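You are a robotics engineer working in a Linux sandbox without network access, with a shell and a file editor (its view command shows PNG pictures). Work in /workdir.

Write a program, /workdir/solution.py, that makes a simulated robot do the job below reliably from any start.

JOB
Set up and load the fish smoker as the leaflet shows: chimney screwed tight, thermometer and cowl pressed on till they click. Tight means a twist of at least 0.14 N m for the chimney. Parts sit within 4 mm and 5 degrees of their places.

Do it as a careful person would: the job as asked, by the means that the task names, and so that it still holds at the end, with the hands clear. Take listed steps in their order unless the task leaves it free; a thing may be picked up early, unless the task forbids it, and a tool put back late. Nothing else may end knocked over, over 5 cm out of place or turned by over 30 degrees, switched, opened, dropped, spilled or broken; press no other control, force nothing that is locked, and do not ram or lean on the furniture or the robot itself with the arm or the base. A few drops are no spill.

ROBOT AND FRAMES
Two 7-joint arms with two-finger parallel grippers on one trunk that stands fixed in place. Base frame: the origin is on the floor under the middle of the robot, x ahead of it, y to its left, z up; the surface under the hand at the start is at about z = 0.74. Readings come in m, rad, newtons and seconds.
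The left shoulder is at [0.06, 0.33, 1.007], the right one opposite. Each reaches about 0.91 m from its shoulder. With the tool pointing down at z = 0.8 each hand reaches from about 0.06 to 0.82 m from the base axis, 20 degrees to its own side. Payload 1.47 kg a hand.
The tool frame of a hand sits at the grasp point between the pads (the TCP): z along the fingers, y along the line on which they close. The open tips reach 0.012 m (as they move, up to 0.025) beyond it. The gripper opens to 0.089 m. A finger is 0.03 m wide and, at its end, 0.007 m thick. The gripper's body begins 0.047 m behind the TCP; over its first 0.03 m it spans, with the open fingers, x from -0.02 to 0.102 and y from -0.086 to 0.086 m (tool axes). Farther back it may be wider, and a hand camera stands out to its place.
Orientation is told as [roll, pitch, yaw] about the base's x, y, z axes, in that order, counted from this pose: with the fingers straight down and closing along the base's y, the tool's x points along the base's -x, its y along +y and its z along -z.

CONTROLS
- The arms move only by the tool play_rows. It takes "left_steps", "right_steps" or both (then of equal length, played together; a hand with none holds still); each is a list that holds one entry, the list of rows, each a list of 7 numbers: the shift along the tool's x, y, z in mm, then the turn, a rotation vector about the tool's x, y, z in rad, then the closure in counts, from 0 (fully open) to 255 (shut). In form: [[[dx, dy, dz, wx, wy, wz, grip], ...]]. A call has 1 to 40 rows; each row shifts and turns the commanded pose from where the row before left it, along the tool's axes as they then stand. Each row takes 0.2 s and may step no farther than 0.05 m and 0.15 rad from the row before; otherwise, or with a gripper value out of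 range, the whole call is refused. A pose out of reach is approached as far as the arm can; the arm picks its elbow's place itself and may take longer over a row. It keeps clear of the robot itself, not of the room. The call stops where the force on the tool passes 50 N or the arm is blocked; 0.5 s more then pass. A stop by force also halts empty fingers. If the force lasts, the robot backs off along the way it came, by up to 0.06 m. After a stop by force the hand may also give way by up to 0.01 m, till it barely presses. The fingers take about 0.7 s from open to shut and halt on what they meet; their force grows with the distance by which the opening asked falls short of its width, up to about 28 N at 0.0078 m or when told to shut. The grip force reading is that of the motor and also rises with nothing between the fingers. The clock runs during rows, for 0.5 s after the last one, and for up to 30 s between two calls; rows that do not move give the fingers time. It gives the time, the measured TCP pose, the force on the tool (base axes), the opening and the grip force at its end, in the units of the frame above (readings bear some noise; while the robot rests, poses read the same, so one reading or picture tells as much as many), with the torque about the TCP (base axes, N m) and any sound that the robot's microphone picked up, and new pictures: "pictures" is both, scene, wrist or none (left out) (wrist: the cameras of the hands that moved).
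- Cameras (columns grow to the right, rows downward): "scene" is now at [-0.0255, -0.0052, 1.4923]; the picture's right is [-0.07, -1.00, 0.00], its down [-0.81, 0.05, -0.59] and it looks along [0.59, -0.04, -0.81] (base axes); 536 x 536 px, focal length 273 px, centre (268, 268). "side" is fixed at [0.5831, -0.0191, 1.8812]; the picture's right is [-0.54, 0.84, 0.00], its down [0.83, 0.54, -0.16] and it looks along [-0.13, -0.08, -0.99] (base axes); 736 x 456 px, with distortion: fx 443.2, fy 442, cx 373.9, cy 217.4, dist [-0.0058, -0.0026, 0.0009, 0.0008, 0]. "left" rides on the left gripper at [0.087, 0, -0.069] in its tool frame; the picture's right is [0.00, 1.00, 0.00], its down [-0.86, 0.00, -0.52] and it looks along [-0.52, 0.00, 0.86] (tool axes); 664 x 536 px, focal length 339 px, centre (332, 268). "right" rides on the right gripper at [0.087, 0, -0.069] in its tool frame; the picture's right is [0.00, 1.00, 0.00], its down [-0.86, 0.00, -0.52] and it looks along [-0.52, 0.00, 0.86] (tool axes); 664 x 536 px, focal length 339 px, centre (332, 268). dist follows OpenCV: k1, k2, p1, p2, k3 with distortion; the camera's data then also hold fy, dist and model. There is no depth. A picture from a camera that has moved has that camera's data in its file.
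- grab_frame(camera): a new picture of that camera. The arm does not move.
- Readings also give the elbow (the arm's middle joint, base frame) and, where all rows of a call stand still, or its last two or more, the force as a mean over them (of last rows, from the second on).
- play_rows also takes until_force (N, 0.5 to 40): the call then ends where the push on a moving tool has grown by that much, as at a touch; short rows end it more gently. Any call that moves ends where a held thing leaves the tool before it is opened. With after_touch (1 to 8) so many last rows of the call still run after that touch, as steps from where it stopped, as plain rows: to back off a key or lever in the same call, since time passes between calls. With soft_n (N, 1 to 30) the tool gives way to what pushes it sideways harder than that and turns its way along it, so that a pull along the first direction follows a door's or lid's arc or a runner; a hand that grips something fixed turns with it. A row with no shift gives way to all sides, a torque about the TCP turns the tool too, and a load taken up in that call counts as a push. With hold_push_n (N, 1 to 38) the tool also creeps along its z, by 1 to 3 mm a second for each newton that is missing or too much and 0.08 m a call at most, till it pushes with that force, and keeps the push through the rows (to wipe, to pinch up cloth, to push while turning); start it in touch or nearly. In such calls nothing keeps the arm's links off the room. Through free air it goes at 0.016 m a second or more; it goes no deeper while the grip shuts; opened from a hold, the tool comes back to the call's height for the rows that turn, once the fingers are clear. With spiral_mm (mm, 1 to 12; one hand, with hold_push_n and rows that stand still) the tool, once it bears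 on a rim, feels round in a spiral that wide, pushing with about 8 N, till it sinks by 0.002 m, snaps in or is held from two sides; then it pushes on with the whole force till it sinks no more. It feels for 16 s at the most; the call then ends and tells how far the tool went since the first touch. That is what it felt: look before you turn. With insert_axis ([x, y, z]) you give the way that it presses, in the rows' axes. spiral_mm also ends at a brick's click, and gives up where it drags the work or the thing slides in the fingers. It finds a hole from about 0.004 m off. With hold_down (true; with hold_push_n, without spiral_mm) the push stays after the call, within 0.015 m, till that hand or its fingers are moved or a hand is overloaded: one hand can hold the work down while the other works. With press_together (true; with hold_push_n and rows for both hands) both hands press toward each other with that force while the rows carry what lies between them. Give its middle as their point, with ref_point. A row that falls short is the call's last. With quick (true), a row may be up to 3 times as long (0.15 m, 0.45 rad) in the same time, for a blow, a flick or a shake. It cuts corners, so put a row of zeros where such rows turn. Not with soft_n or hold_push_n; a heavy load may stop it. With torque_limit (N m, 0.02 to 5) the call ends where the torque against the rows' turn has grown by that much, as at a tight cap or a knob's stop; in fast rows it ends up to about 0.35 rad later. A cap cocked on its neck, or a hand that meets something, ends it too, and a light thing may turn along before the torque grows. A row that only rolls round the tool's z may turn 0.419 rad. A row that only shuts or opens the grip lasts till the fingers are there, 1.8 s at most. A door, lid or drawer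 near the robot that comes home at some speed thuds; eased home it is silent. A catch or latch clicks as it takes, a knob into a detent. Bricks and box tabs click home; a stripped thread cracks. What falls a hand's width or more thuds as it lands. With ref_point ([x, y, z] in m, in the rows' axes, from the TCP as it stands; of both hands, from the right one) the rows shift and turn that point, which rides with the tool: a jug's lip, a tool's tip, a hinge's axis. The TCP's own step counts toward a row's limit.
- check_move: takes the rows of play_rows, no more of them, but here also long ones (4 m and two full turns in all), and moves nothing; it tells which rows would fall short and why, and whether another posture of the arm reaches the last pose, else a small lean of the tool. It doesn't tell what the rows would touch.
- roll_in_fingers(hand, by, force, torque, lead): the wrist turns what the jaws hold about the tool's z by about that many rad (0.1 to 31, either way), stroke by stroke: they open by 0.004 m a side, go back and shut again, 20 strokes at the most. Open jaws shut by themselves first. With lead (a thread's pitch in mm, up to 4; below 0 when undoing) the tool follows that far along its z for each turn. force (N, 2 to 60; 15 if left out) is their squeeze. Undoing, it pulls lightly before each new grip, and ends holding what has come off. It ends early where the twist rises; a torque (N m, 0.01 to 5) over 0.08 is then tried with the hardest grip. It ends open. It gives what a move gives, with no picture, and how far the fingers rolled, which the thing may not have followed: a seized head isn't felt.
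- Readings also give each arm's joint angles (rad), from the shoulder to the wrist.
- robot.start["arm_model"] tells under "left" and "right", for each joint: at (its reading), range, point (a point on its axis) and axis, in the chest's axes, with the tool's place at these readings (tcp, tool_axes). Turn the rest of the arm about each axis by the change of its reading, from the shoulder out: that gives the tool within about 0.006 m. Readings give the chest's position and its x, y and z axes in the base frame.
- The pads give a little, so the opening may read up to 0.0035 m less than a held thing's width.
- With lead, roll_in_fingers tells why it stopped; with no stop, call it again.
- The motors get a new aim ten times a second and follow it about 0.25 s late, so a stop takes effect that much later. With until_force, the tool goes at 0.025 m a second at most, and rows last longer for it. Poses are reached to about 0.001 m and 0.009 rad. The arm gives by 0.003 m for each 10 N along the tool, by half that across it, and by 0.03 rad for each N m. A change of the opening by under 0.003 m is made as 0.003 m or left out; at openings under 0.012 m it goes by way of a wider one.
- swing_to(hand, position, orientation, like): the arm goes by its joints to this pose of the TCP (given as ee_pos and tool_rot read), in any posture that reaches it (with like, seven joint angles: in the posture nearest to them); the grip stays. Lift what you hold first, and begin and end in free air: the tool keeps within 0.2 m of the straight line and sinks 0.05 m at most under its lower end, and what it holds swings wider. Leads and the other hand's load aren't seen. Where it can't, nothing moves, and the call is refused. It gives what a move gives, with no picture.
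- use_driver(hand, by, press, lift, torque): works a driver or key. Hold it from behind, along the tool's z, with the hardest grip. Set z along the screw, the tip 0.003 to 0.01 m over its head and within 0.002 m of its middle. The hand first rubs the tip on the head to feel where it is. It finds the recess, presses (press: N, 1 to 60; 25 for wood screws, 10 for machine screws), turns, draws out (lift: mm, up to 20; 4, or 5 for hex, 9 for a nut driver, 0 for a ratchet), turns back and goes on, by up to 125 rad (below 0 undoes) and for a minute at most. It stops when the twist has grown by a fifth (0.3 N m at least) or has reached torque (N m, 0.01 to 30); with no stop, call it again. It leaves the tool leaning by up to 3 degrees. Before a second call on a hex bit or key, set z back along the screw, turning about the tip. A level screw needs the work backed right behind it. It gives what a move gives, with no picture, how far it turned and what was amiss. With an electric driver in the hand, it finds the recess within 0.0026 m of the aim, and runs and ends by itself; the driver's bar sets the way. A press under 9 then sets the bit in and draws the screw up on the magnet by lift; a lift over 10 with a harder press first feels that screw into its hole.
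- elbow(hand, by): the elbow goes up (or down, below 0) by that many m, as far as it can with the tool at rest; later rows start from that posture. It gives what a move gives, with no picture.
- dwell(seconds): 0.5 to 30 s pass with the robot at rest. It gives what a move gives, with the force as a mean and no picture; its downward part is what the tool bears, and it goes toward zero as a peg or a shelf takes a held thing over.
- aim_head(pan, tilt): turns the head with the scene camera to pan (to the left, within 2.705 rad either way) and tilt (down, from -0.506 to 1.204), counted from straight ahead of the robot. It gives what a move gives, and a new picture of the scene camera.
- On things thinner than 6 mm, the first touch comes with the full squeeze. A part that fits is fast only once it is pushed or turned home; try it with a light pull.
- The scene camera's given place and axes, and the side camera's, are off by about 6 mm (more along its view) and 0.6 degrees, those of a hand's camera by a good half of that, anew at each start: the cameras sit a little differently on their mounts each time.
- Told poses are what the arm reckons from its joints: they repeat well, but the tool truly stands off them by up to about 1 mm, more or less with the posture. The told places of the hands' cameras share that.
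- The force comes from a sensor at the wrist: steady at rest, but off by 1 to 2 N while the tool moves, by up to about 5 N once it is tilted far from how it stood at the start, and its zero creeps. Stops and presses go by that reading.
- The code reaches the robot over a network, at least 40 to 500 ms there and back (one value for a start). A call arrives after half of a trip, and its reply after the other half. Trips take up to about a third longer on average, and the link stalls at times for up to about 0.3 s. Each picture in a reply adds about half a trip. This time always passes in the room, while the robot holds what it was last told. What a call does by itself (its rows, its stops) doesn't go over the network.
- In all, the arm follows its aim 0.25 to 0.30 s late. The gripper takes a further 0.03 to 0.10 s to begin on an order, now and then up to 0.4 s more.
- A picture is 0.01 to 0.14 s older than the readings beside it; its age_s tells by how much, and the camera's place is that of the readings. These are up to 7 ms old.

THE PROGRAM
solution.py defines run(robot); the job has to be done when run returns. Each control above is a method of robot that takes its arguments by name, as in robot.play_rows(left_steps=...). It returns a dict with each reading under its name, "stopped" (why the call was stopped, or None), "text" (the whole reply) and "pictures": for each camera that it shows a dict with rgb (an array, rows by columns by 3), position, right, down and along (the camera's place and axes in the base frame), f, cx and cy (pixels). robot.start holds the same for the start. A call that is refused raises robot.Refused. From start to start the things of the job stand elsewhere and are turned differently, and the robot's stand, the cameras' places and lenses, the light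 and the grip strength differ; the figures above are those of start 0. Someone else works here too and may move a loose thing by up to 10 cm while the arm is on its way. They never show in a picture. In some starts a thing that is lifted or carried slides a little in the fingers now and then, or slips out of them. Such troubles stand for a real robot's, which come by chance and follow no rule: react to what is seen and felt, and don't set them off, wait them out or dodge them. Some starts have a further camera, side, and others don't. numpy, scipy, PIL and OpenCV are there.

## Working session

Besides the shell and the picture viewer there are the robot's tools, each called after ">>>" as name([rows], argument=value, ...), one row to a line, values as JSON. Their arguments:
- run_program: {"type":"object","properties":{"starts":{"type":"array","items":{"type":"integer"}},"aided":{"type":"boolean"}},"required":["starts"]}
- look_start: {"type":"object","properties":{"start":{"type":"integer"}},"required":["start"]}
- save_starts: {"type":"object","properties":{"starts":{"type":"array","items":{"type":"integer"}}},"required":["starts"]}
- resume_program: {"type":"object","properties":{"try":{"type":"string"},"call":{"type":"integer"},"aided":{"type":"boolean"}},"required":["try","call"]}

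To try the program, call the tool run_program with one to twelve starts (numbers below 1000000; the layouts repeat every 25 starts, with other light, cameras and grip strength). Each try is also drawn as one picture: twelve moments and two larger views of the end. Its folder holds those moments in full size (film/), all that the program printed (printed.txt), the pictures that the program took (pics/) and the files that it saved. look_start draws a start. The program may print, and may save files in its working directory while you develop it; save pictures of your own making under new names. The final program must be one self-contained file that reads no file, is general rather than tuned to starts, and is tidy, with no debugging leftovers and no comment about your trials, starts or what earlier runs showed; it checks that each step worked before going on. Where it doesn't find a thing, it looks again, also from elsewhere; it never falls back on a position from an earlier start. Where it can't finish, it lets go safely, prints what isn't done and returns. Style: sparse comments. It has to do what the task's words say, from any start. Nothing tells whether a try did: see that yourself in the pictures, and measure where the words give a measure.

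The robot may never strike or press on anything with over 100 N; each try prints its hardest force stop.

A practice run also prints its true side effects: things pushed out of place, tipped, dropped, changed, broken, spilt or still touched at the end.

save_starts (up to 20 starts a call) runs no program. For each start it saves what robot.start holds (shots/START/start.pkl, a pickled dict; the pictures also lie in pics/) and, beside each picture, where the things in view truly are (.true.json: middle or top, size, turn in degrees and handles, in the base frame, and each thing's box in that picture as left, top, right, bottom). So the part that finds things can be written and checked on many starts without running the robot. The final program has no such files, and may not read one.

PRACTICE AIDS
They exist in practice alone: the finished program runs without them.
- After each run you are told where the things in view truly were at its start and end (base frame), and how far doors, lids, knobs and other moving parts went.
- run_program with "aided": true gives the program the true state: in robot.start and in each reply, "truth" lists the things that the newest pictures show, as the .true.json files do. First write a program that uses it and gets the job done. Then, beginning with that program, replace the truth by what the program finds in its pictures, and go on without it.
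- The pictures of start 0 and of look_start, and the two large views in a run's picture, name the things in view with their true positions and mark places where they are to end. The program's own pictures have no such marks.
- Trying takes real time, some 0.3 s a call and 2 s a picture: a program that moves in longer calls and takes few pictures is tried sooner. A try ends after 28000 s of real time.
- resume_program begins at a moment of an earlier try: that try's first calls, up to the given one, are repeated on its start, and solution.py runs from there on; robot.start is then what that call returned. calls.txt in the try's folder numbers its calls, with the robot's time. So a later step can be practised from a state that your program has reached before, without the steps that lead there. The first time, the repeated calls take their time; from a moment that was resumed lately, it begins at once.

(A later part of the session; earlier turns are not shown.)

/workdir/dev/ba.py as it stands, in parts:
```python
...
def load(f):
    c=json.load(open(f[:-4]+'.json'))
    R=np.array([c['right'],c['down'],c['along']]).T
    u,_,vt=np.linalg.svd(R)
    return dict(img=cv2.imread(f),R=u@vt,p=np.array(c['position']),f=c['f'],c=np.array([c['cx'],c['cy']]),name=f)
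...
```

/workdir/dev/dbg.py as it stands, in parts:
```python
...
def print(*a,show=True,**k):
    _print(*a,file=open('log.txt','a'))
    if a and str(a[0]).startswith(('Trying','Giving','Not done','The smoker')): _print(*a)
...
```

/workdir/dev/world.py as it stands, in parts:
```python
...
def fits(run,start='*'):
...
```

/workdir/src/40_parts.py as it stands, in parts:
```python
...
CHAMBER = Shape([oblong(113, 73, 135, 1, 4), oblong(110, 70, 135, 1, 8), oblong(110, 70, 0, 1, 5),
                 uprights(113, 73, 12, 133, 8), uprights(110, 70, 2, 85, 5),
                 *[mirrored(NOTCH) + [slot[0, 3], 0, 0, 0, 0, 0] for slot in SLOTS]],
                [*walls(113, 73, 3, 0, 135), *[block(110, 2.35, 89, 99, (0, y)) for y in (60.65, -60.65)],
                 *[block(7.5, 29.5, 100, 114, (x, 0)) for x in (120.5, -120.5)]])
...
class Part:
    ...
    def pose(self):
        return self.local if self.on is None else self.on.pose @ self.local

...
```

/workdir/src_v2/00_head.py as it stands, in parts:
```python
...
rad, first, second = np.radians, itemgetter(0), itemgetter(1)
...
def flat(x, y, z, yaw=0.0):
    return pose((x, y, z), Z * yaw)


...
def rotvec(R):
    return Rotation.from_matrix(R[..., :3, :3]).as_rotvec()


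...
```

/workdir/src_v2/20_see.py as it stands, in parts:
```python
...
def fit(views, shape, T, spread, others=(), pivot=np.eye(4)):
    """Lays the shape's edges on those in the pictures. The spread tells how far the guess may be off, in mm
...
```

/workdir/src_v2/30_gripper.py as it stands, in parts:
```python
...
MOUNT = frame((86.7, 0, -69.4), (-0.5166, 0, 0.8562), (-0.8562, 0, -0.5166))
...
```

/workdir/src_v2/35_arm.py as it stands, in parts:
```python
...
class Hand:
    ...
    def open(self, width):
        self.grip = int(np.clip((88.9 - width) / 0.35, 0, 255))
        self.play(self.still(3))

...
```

View /workdir/pics/a.png

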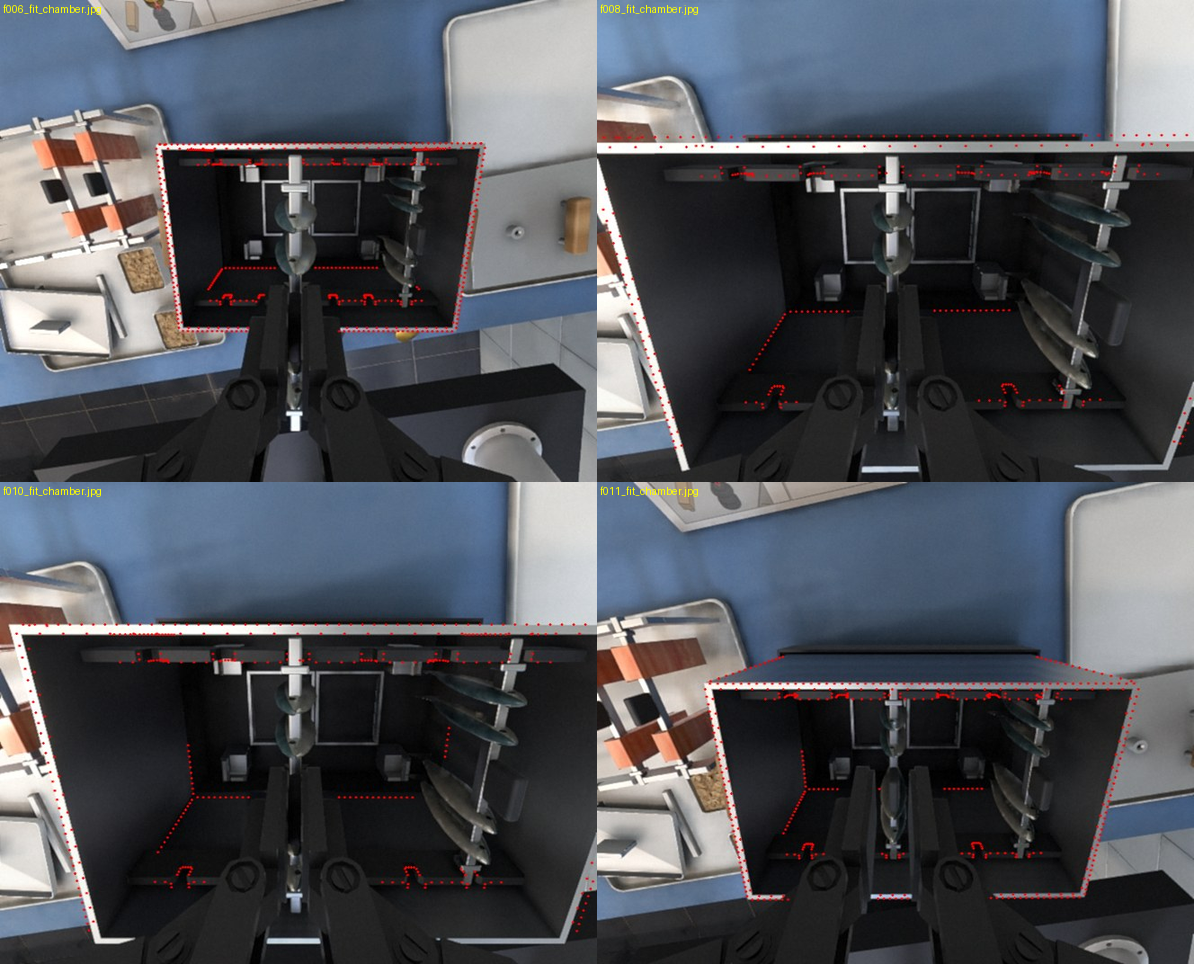

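```bash
cd /workdir && cat > /tmp/q.py <<'E'
import sys;sys.path.insert(0,'/workdir/dev')
from world import *
F=fits(33,210)
def dl(A,B):
    D=inv(A)@B;return np.r_[D[:3,3],np.degrees(rotvec(D))]
T0=flat(527,-91.5,785,rad(79));T0=T0 if F[6]['T'][:3,0]@T0[:3,0]>0 else T0@flat(0,0,0,np.pi)
for k in (6,8,10,11):
    f=F[k];print(k,'prog',dl(T0,f['T']))
    for v in f['views']:
        T,s=fit([v],CHAMBER,T0,(4,4,4,1.5,1.5,2),f['others'],pose(120*Z));print('   ',v.eye,v.T[:3,2],dl(T0@pose(120*Z),T@pose(120*Z)),round(s,2))
G=fits(30,210)
for k in (14,16,17):
    f=G[k];v=f['views'][-1];T,s=fit([v],CHAMBER,T0,(4,4,4,1.5,1.5,2),f['others'],pose(120*Z));print('old',v.eye,v.T[:3,2],dl(T0@pose(120*Z),T@pose(120*Z)),round(s,2))
ck=pickle.load(open('/workdir/runs/030_start210/ck_887_survey.pkl','rb'))
for h in ck['hands']: print(dl(MOUNT,h[0]))
for r in sorted(glob.glob('/workdir/runs/029*/')):
    ck=pickle.load(open(sorted(glob.glob(r+'ck_*'))[0],'rb'));print([dl(MOUNT,h[0]).round(1).tolist() for h in ck['hands']])
E
python /tmp/q.py
```

```text
6 prog [ 0.16  3.68 -1.75  0.64 -0.14  0.37]
    [ 595.1   -89.55 1138.4 ] [-0.26  0.05 -0.96] [-0.14  2.34 -1.75  0.67 -0.16  0.37] 0.56
8 prog [ 0.14  3.53 -1.46  0.43 -0.13  0.48]
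    [ 595.1   -89.55 1138.4 ] [-0.26  0.05 -0.96] [-0.14  2.33 -1.76  0.66 -0.15  0.36] 0.55
    [ 601.38  -89.78 1020.82] [-0.3   0.05 -0.95] [-1.16  0.84 -1.87  0.55 -0.46  0.41] 0.48
10 prog [ 0.9  -1.17 -0.9  -0.92 -0.25  0.42]
    [ 600.86  -89.13 1027.27] [-0.29  0.05 -0.96] [-0.64  1.14 -1.71  0.72 -0.32  0.37] 0.48
11 prog [ 0.89  2.23 -1.97  0.47 -0.08  0.35]
    [ 593.4   -88.61 1051.29] [-0.31  0.05 -0.95] [ 0.38  1.13 -1.73  0.53 -0.16  0.36] 0.54
    [ 632.2   -95.51 1074.99] [-0.31  0.05 -0.95] [ 0.66  1.56 -2.1   0.45 -0.23  0.38] 0.51
old [ 575.18 -179.68 1134.24] [-0.27  0.05 -0.96] [-0.79  0.97 -0.82  0.2   0.06  0.28] 0.63
old [ 575.13 -180.34 1023.94] [-0.27  0.06 -0.96] [-0.86  0.67 -0.68  0.35 -0.35  0.23] 0.53
old [ 603.72 -185.2  1074.63] [-0.28  0.05 -0.96] [-1.08  0.81 -0.65  0.27  0.11  0.29] 0.6
[ 1.27 -3.16 -3.01  0.67  0.   -0.17]
[-1.03 -1.73  0.31  0.18  0.14 -0.02]
[[0.1, 0.7, 0.2, 0.0, 0.1, -0.1], [-3.5, -3.2, -2.1, 0.5, -0.2, 0.1]]
[[-0.3, -0.0, 5.7, -0.5, -0.1, -0.1], [0.5, 0.8, -2.0, 0.3, -0.1, 0.2]]
[[2.1, -1.3, -0.8, 0.1, 0.5, 0.1], [-0.2, -1.8, 2.6, 0.4, -0.4, 0.0]]
[[-0.9, -1.7, 6.7, -0.1, 0.1, 0.0], [-0.5, 3.4, -7.1, -0.0, 0.1, -0.0]]
[[-2.8, 2.5, 0.7, -0.3, -0.5, 0.1], [0.9, -0.3, -5.4, 0.3, 0.0, -0.0]]
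[[-1.6, 2.7, -6.5, -0.1, -0.5, -0.2], [2.3, -2.7, 0.8, 0.2, -0.1, -0.2]]
[[-2.0, -0.9, -2.8, -0.2, -0.4, -0.1], [0.5, -1.3, 0.1, 0.2, -0.3, -0.1]]
```

```bash
cd /workdir && cat > /tmp/q.py <<'E'
import sys;sys.path.insert(0,'/workdir/dev')
from world import *
rows=[]
for run,s in [(29,x) for x in (102,104,105,107,121,124)]+[(33,210),(28,76),(28,87)]:
    F=fits(run,s)
    for k,f in F.items():
        if f['kind']=='fit' and f['name'] in('smoke chamber','fire box','smoker lid','chimney') and abs(f['T0'][2,2]-1)<1e-9 and (f['score']<0.5 or k%4==0):
            top={'smoke chamber':103,'fire box':30,'smoker lid':15,'chimney':26}[f['name']]
            T,sc=fit(f['views'],f['shape'],f['T0'],(4,4,2,.6,.6,2),f['others'])
            d=(T@pose(top*Z))[:3,3]-(f['T']@pose(top*Z))[:3,3]
            rows.append((f['score'],sc,s,k,f['name'],d,len(f['views'])))
rows.sort(key=first)
for r in rows[:22]: print(round(r[0],2),round(r[1],2),*r[2:])
print(len(rows),np.mean([r[1]-r[0] for r in rows]),np.std([r[5] for r in rows],0),np.mean([r[5] for r in rows],0),min(r[1]-r[0] for r in rows))
E
python /tmp/q.py
```

```text
0.34 0.42 210 8 smoke chamber [-0.26 -0.01 -0.22] 2
0.36 0.42 210 10 smoke chamber [ 0.1   0.66 -1.31] 1
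0.41 0.43 107 56 smoke chamber [-0.04  0.09 -0.65] 2
0.43 0.45 87 115 chimney [-0.09 -0.03 -0.36] 1
0.43 0.44 105 59 smoke chamber [-0.   -0.01  0.01] 2
0.44 0.44 87 117 chimney [-0.15 -0.04 -0.13] 2
0.45 0.45 87 111 smoker lid [-0.    0.   -0.01] 2
0.45 0.45 102 40 smoke chamber [-0.  0. -0.] 2
0.45 0.47 124 118 chimney [0.08 0.   0.36] 2
0.45 0.45 87 37 fire box [ 0.   -0.01  0.01] 2
0.46 0.46 104 49 smoke chamber [ 0.01 -0.   -0.  ] 2
0.46 0.46 124 69 smoke chamber [0.02 0.01 0.03] 2
0.47 0.63 124 110 smoker lid [-3.7  -0.34  2.62] 1
0.47 0.47 102 41 smoke chamber [-0. -0.  0.] 2
0.47 0.46 124 116 chimney [-0.05  0.04  0.02] 1
0.47 0.47 105 37 smoke chamber [-0.   -0.01  0.02] 2
0.47 0.47 104 65 smoke chamber [0.01 0.   0.01] 2
0.48 0.6 124 112 smoker lid [-1.17 -0.06  1.12] 2
0.48 0.55 124 103 smoker lid [-0.03 -0.07 -0.47] 1
0.48 0.49 105 67 smoke chamber [-0.   -0.02 -0.06] 2
0.48 0.48 104 57 smoke chamber [0.01 0.01 0.01] 2
0.48 0.49 121 107 smoker lid [ 0.   -0.01 -0.03] 2
106 0.007111986280591329 [0.4  0.1  0.38] [-0.03  0.   -0.01] -0.039602875538629845
```

```bash
cd /workdir && wc -l src/*.py && grep -n "SEATED" src/*.py && cat mk.sh
```

```text
   83 src/00_head.py
  215 src/20_see.py
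  147 src/25_search.py
   70 src/30_gripper.py
  165 src/35_arm.py
  190 src/40_parts.py
   59 src/60_plan.py
   47 src/65_find.py
  263 src/70_job.py
  300 src/80_work.py
  173 src/90_run.py
 1712 total
src/80_work.py:5:SEATED = (4, 4, 1, 0.3, 0.3, 2)
src/80_work.py:102:        self.refit(part.base, views, SEATED)
#!/bin/bash
# mk.sh [extra dev files] ; CK=path embeds a checkpoint ; without extras the log calls are stripped
if [ $# -eq 0 ]; then cat /workdir/src/*.py | grep -v '^ *self\.log(' > /workdir/solution.py
else cat /workdir/src/*.py "$@" > /workdir/solution.py; fi
if [ -n "$CK" ]; then echo "CKNAME='$CK';CK='$(base64 -w0 $CK)'" >> /workdir/solution.py; fi
python -c "import ast;ast.parse(open('/workdir/solution.py').read())"
```

```bash
cd /workdir && cat src/90_run.py
```

```text
# ---------------------------------------------------------------- the job

TWIST = 0.21


class Job(Worker):
    def tighten(self, hand):
        """Turns on in small steps; tells whether the wrist has come to bear the twist."""
        idle = hand.read("wrist_torque")[2]
        hand.shut()
        for _ in range(45):
            hand.play([[0, 0, 0, 0, 0, 0.015, hand.grip]] + hand.still(2))
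            self.log("twist", hand.load, round(hand.read("wrist_torque")[2] - idle, 2))
            if hand.read("wrist_torque")[2] - idle > TWIST - 0.02:
                return hand.holds()
        return False

    def screw(self, hand):
        """Runs the chimney down its thread; if it binds early or does not come tight, it is taken out again."""
        rolled = 0
        for _ in range(3):
            stopped = hand.call("roll_in_fingers", hand=hand.name, by=20, force=20, torque=TWIST, lead=2)
            rolled += abs(self.state["fingers rolled"])
            self.log("roll", hand.load, rolled, hand.pose[:3, 3], stopped)
            if stopped:
                break
        if rolled < 3 * np.pi or not self.tighten(hand):
            for _ in range(2):
                if hand.call("roll_in_fingers", hand=hand.name, by=-20, force=20, lead=-2):
                    break
            hand.shut()
            raise Trouble("the chimney does not come tight")
        self.chimney.fasten()

    def press(self, part):
        """Presses on the fitting with the shut fingertips till it clicks."""
        hand, goal = self.pressing(part)
        self.use(hand)
        hand.shut()
        self.travel(hand, shifted(goal, 28 * Z))
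        for force in (30, 38):
            hand.feel(shifted(goal, -40 * Z), force, 1.5, soft_n=3)
            self.log("down", part, hand, goal)
            if self.state["sounds"] & {"snap", "click"}:
                part.fasten()
            if part.done or hand.pose[2, 3] < goal[2, 3] - 5:
                break
        hand.move(shifted(goal, CLEAR * Z))
        if not part.done:
            raise Trouble(f"the {part.name} does not click")

    def check(self, hand, part):
        views = self.sight(hand, hand.pose)
        part.level()
        if part not in (self.chamber, self.lid):
            with contextlib.suppress(Trouble):
                self.refit_base(part, views)
        self.refit(part, views, (3, 3, 1, 1, 1, 2), (5, 5, 10, 6, 6, 4))
        aside, raised, turned = part.misfit()
        self.log("misfit", part, part.misfit())
        if aside > 3.5 or raised > 4 or turned > 4.5:
            raise Trouble(f"the {part.name} sits {aside:.1f} mm aside, {raised:.1f} mm high and {turned:.1f} degrees off")
        part.done = True

    def shift(self, part, earlier=()):
        """Moves the part to a stopover, if there is one."""
        spot = self.stopover(part, earlier)
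        if spot:
            with part.bound_for(*spot):
                hand = self.pick(part)
                if hand:
                    (self.lower if part.base else self.set_down)(hand)
                    self.let_go(hand, part.base)
            if part.round:
                self.find(part)

    def make_room(self):
        """Moves aside the fittings that the smoker would wall in."""
        for i, part in enumerate(self.fittings):
            earlier = [self.chamber, self.lid, *self.fittings[:i]]
            with foreseen(earlier):
                walled_in = part.local is not None and self.choose(part, self.hands)[0] > 11
            if walled_in:
                with contextlib.suppress(Trouble):
                    self.shift(part, earlier)
                self.free_hands()

    def fetch(self, part):
        """Takes the part up, by way of a stopover where no single grip gets it to its seat."""
        hand = self.pick(part)
        if hand is None:
            self.shift(part)
            hand = self.pick(part)
        if hand is None:
            raise Trouble(f"no grip takes the {part.name} to its place")
        return hand

    def seat(self, part):
        hand = self.fetch(part)
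        self.state["sounds"] = set()
        self.lower(hand)
        if part is self.chimney:
            self.screw(hand)
        self.let_go(hand, part.base)
        if not part.round:
            self.check(hand, part)
        elif not part.done:
            self.press(part)

    def free_hands(self):
        for hand in self.hands:
            if hand.load:
                with contextlib.suppress(Trouble):
                    self.empty(hand)

    def find(self, *parts):
        self.survey(*parts)
        for part in parts:
            if part.local is None:
                raise Trouble(f"the {part.name} is nowhere to be seen")

    def fit_in(self, *parts):
        """Seats the parts one by one; one that keeps failing waits for the others."""
        unknown = [part for part in (self.box, self.stand, *parts) if part.local is None]
        if unknown:
            self.find(*unknown)
        queue = self.share(parts) if len(parts) > 1 else list(parts)
        while queue:
            part = queue[0]
            try:
                if part.setbacks:
                    self.find(part)
                self.seat(part)
            except Trouble as trouble:
                part.setbacks += 1
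                if part.setbacks == 6:
                    raise
                print(f"Trying again: {trouble}.")
                self.free_hands()
                if part.setbacks % 2 == 0:
                    queue.append(queue.pop(0))
            queue = [part for part in queue if not part.done]

    def assemble(self):
        self.survey(*self.large, *self.fittings)
        self.fit_in(*self.pans)
        self.fit_in(self.plate)
        self.make_room()
        self.fit_in(self.chamber)
        self.fit_in(*self.sprats)
        self.fit_in(*self.salmon)
        self.fit_in(self.lid)
        self.survey(*self.fittings)
        for part in self.fittings:
            self.fit_in(part)

    def run(self):
        try:
            self.assemble()
        except Exception as trouble:
            print(f"Giving up: {trouble}.")
            self.free_hands()
        for hand in self.hands[::-1]:
            with contextlib.suppress(Trouble):
                self.park(hand)
        left = [part.name for part in self.parts if part.grips and not part.done]
        print("Not done: " + ", ".join(left) if left else "The smoker is set up and loaded.")


def run(robot):
    Job(robot).run()
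```

```bash
cd /workdir && sed -i 's/^SEATED = (4, 4, 1, 0.3, 0.3, 2)/SEATED = (4, 4, 2, 0.6, 0.6, 2)/' src/80_work.py && cat src/80_work.py
```

```text
# ---------------------------------------------------------------- looking, picking and placing

SEATED = (4, 4, 2, 0.6, 0.6, 2)
NUDGES = [(0, 0, 0), (0, 0, 0), (0, 2, 0), (0, -2, 0), (2, 0, 0), (-2, 0, 0)]
TILTS = [(0, 0, 6), (0, 0, -6), (0, 0, 12), (0, 0, -12)]


class Worker(Scene):
    def travel(self, hand, goal):
        path = self.way(hand, goal)
        if path is None:
            raise Trouble(f"the {hand.name} hand has no clear way")
        hand.follow(path)

    def park(self, hand):
        """Draws the hand up and in, and swings it to its rest from there."""
        if norm(hand.pose - hand.rest) < 5 and not hand.twisted():
            return
        wrist = (backed(hand.pose, 250)[:3, 3] - hand.chain.shoulder) * [1, 1, 0]
        inward = -unit(wrist) * max(0, norm(wrist) - 440)
        if norm((hand.pose - self.other(hand).pose)[:2, 3]) < 200:
            inward = inward + 130 * hand.side * Y
        high = shifted(hand.pose, inward + Z * max(0, 1070 - hand.pose[2, 3]))
        try:
            self.travel(hand, high)
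        except Trouble:
            hand.play(hand.rows([shifted(backed(hand.pose, 20), 30 * Z), high], 20), until_force=10)
        hand.swing(hand.rest)

    def use(self, hand):
        self.park(self.other(hand))
        if hand.twisted():
            self.park(hand)

    def tour(self, hand, stops):
        views = []
        for T in stops:
            if norm(hand.pose - T) > 1:
                self.travel(hand, T)
            views.append(hand.look())
        return views

    def overview(self, shift):
        views = []
        for hand, (outer, inner) in zip(self.hands, ((280, 20), (-450, -170))):
            self.park(self.other(hand))
            self.park(hand)
            hand.open(89)
            shots = []
            for x, y, z, lean in ((500, outer, 1150, 30), (500, inner, 1150, 30), (430, inner, 1050, 25)):
                self.travel(hand, tool(np.add((x, y, z), shift), 0, rad(lean)))
                shots.append(hand.picture())
            if hand.mount is None:
                hand.mount = find_mount([hand.robot.start["pictures"][hand.name], *map(first, shots)])
            views += [hand.view(*shot) for shot in shots]
        return views

    def survey(self, *sought):
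        """Looks over the table, again and from elsewhere till the parts sought have shown."""
        top = [part for part in (self.plate, self.chamber, self.lid) if part.done][-1:] or [self.box]
        unseen = top + [part for part in self.large[1:] if not part.done]
        for shift in ((0, 0, 0), (-50, 50, 20), (40, 30, -25)):
            with contextlib.suppress(Trouble):
                atlas = Atlas(self.overview(shift))
                unseen = [part for part in unseen if not self.locate(atlas, part)]
                if self.box.local is None or self.stand.local is None:
                    continue
                if all(rod.local is None for rod in self.rods):
                    self.hang_rods(atlas.views)
                sought = [part for part in sought if (part in unseen if part in self.large else not self.seek(atlas, part))]
                if not sought:
                    return

    def seek(self, atlas, part):
        """Goes up close to the places where a small part may be till it is sure how the part lies."""
        centres = self.suspects(atlas, part)
        best, part.local = (None, LIKELY if part.round else SURE), None
        for centre in centres:
            with contextlib.suppress(Trouble):
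                hand, poses = self.viewpoints(centre)
                self.use(hand)
                views = self.tour(hand, poses)
                found = find_loose(views, part, centre, self.things())
                self.log("study", part, views, *found)
                best = max(best, found, key=second)
            if best[1] > SURE:
                break
        part.set(best[0], None)
        return part.local is not None

    def refit(self, part, views, *spreads):
        T, score = best_fit(views, part.shape, part.pose, spreads, self.things(part, *[h.load for h in self.hands]))
        self.log("fit", part, views, T, score)
        if score < SEEN:
            raise Trouble(f"the {part.name} is not where it was")
        part.set(T, part.on)

    def refit_base(self, part, views):
        part.base.level()
        self.refit(part.base, views, SEATED)

    def refit_held(self, hand, view):
        """Measures the load, which may have slid down or turned between the pads."""
        part = hand.load
        pads, spreads = hand.pads(), [(0.1, 0.05, 7, 0.3, 0.5, 0.3), (5, 0.15, 8, 0.3, 8, 0.4)]
        if part.round:
            pads, spreads = hand.pose, [(2, 0.2, 2, 2, 4, 2), (5, 0.2, 7, 4, 12, 4)]
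        elif part is self.chamber:
            spreads = [(0.1, 0.05, 1.5, 4, 0.5, 0.3), (5, 0.15, 8, 4, 8, 0.4)]
        T, score = best_fit([view], part.shape, part.pose, spreads, self.things(part), inv(part.pose) @ pads)
        self.log("held", part, [view], T, score)
        if score < SEEN:
            raise Trouble(f"the {part.name} does not sit in the fingers as it should")
        part.set(T, hand)

    def sight(self, hand, stop):
        """Views from the stop and from a pose beside it, whichever is nearer first."""
        asides = np.array([shifted(stop @ pose(v), 15 * Z) for v in (40 * Y, -40 * Y, -40 * X, 40 * X)])
        cost = rate(hand.chain, asides, [hand.opening] * 4, self.obstacles(), 0, 6)
        stops = [asides[cost.argmin()]] * int(cost.min() < np.inf) + [stop]
        return self.tour(hand, stops[::-1] if norm(hand.pose - stop) < 5 else stops)

    def glance(self, hand, part, grip, *spreads):
        """Comes close to the grip; gives the part's pose as it shows from there, and how well that fits."""
        other = self.other(hand)
        self.travel(hand, backed(part.pose @ grip.pose, HOVER))
        hand.move(backed(part.pose @ grip.pose, APPROACH))
        view, hiding = hand.look(), self.things(part) + [(Balls(gripper_balls(other.opening)), other.pose)]
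        found = best_fit([view], part.shape, part.pose, [(3, 3, 2, 2, 2, 0), *spreads], hiding)
        self.log("glance", part, [view], *found)
        return found

    def grasp(self, hand, part, grip):
        goal = part.pose @ grip.pose
        hand.move(backed(goal, APPROACH))
        if hand.feel(goal, 6, 4) < max(2.5, grip.bite - 4):
            if self.state["stopped"]:
                hand.move(backed(hand.pose, 1.5))
            short = (inv(hand.pose) @ goal)[2, 3]
            hand.shut()
            self.log("grip", part, hand, short)
            if max(grip.width - 4.5, 1.5) < hand.opening < grip.width + 2.5:
                hand.load, hand.origin, hand.width = part, (part.pose, part.on), hand.opening
                part.set(hand.pose @ pose(short * Z) @ inv(grip.pose), hand)
                return
            hand.open(grip.wide)
        part.failed.append(goal)
        hand.move(backed(goal, HOVER))
        raise Trouble(f"the fingers did not get round the {part.name}")

    def let_go(self, hand, on):
        part = hand.load
        if part.on is hand:
            part.set(part.pose, on)
        hand.open(hand.width + 2 * RELEASE + 2)
        hand.load = None
        hand.move(backed(hand.pose, CLEAR))

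    def pick(self, part):
        """Takes the part up; gives the hand that can seat it, or None if there is none."""
        measured = None
        for _ in range(4):
            cost, hand, grip = self.choose(part, self.hands)
            if measured not in (None, hand):
                _, hand, grip = min((cost + 3, hand, grip), self.choose(part, [measured]), key=first)
            if hand is None:
                return None
            self.use(hand)
            hand.open(grip.wide)
            if measured is hand:
                if self.glance(hand, part, grip)[1] < SEEN:
                    hand.move(backed(hand.pose, HOVER - APPROACH))
                    raise Trouble(f"the {part.name} has moved")
                self.grasp(hand, part, grip)
                if part in self.rods and angle(part.pose[:3, 2], Z) > rad(8):
                    self.draw_out(hand)
                return self.hand_over(hand) if grip in part.holds else hand
            if part is self.lid and part.base and part.misfit()[0] > 50:
                self.refit_base(part, self.sight(hand, backed(part.seat @ grip.pose, HOVER)))
            self.refit(part, self.sight(hand, backed(part.pose @ grip.pose, HOVER)), part.spread)
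            measured = hand
        raise Trouble(f"no hand suits the {part.name}")

    def hand_over(self, giver):
        part, taker = giver.load, self.other(giver)
        _, goal, grip = self.meeting(giver, part, inv(part.local))
        if goal is None:
            raise Trouble(f"the hands cannot meet with the {part.name}")
        self.travel(giver, goal)
        with contextlib.suppress(Trouble):
            self.refit_held(giver, giver.look())
        taker.open(grip.wide)
        T, score = self.glance(taker, part, grip, (7, 7, 6, 10, 10, 0))
        if score > FOUND:
            part.set(T, giver)
        self.grasp(taker, part, grip)
        taker.origin = pose(giver.origin[0][:3, 3] + 10 * Z), None
        self.let_go(giver, None)
        self.park(giver)
        return taker

    def measure(self, hand, views):
        """Measures the load and what takes it; the lid hides the chamber, which is measured beforehand."""
        views.append(hand.look())
        self.refit_held(hand, views[-1])
        if hand.load is not self.lid:
            self.refit_base(hand.load, views)

    def draw_out(self, hand):
        """Lifts a rod that has fallen askew gently; if it was caught under a rail before, it is turned aside first."""
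        start, rod = hand.pose, hand.load
        turned = pose(start[:3, 3], 0.35 * (-1, 0, 1)[rod.setbacks % 3] * Z) @ pose(turn=start[:3, :3])
        hand.play(hand.rows([turned, shifted(turned, 100 * rod.pose[:3, 2])], 5, 0.03), until_force=5, soft_n=1)
        if hand.pose[2, 3] < start[2, 3] + 60:
            hand.move(start)
            self.let_go(hand, None)
            raise Trouble("the rod is caught")

    def carry(self, hand):
        """Carries the load to the entry of its seat; gives the slant of the way in."""
        part = hand.load
        for _, _, turn, slant in self.puts(hand, part, [Held(hand)]):
            path = self.way(hand, part.above(part.rise, slant) @ turn @ inv(part.local))
            if path:
                part.local = part.local @ inv(turn)
                hand.follow(path)
                return slant
        raise Trouble(f"the {part.name} has no way to its place")

    def enter(self, hand, slant):
        """Takes the load from the entry to just above its seat."""
        part = hand.load
        entry = part.above(part.rise, slant) @ inv(part.local)
        hand.move(entry)
        if hand.feel(part.above(part.near) @ inv(part.local), 10, 5) > 6:
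            hand.move(entry)
            raise Trouble(f"the {part.name} catches on its way in")

    def wiggle(self, hand, aim):
        """Circles and twists the load lightly on its rim, so that it sinks in."""
        seat, turns = hand.load.seat, np.linspace(0, 2 * np.pi, 30)
        sizes = np.sqrt(np.abs(np.sin(turns / 2)))
        steps = [flat(2.5 * s * np.sin(3 * a), 2.5 * s * np.cos(3 * a), -1.5, rad(1.2) * s * np.sin(2 * a)) for a, s in zip(turns, sizes)]
        hand.play(hand.rows([seat @ step @ inv(seat) @ aim for step in steps]) + hand.still(2))

    def lower(self, hand):
        """Takes the load to its seat and down till it rests; tries to either side where it catches on an edge."""
        part, views = hand.load, []
        slant = self.carry(hand)
        self.measure(hand, views)
        self.enter(hand, slant)
        for x, y, tilt in NUDGES + TILTS * (part is self.thermometer):
            self.measure(hand, views)
            aim, views = part.seat @ inv(part.local), []
            pads = aim @ inv(hand.pose) @ hand.pads()
            aim = pads @ pose((x, y, 0), rad(tilt) * Y) @ inv(pads) @ aim
            hand.move(shifted(aim, (part.near - 2) * Z))
            hand.feel(shifted(aim, -6 * Z), 10 if part.round else 6, 1.2)
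            self.log("down", part, hand, aim)
            for _ in range(3 * (part in (self.lid, self.chimney))):
                if hand.holds() and hand.pose[2, 3] - aim[2, 3] > part.rest + 1.1:
                    self.wiggle(hand, shifted(aim, part.rest * Z))
                    self.log("down", part, hand, aim)
            if not hand.holds():
                raise Trouble(f"the {part.name} left the fingers")
            if hand.pose[2, 3] - aim[2, 3] < part.proud:
                return
            hand.move(shifted(aim, (part.near + 3) * Z))
        raise Trouble(f"the {part.name} does not go down into its place")

    def set_down(self, hand):
        """Takes the load to a seat that leaves it room all round."""
        self.enter(hand, self.carry(hand))
        hand.feel(hand.load.above(-20) @ inv(hand.load.local), 6, 1.5)

    def put_back(self, hand):
        """Stands the load where it came from, or failing that on whatever is below it."""
        part, (T, on) = hand.load, hand.origin
        try:
            with part.bound_for(T, None):
                self.set_down(hand)
        except Trouble:
            if hand.holds():
                hand.feel(shifted(hand.pose, -350 * Z), 6, 4)
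        if hand.holds():
            part.set(part.pose, on)

    def empty(self, hand):
        """Frees the hand. A load that has slipped out is first looked for at the nearer end of its way."""
        part = hand.load
        hand.play(hand.still(4))
        if hand.holds():
            with contextlib.suppress(Trouble):
                self.park(self.other(hand))
            self.put_back(hand)
        if not hand.holds():
            part.set(*min(hand.origin, (part.seat, part.base), key=lambda end: norm((end[0] - part.pose)[:2, 3])))
        self.let_go(hand, None)
```

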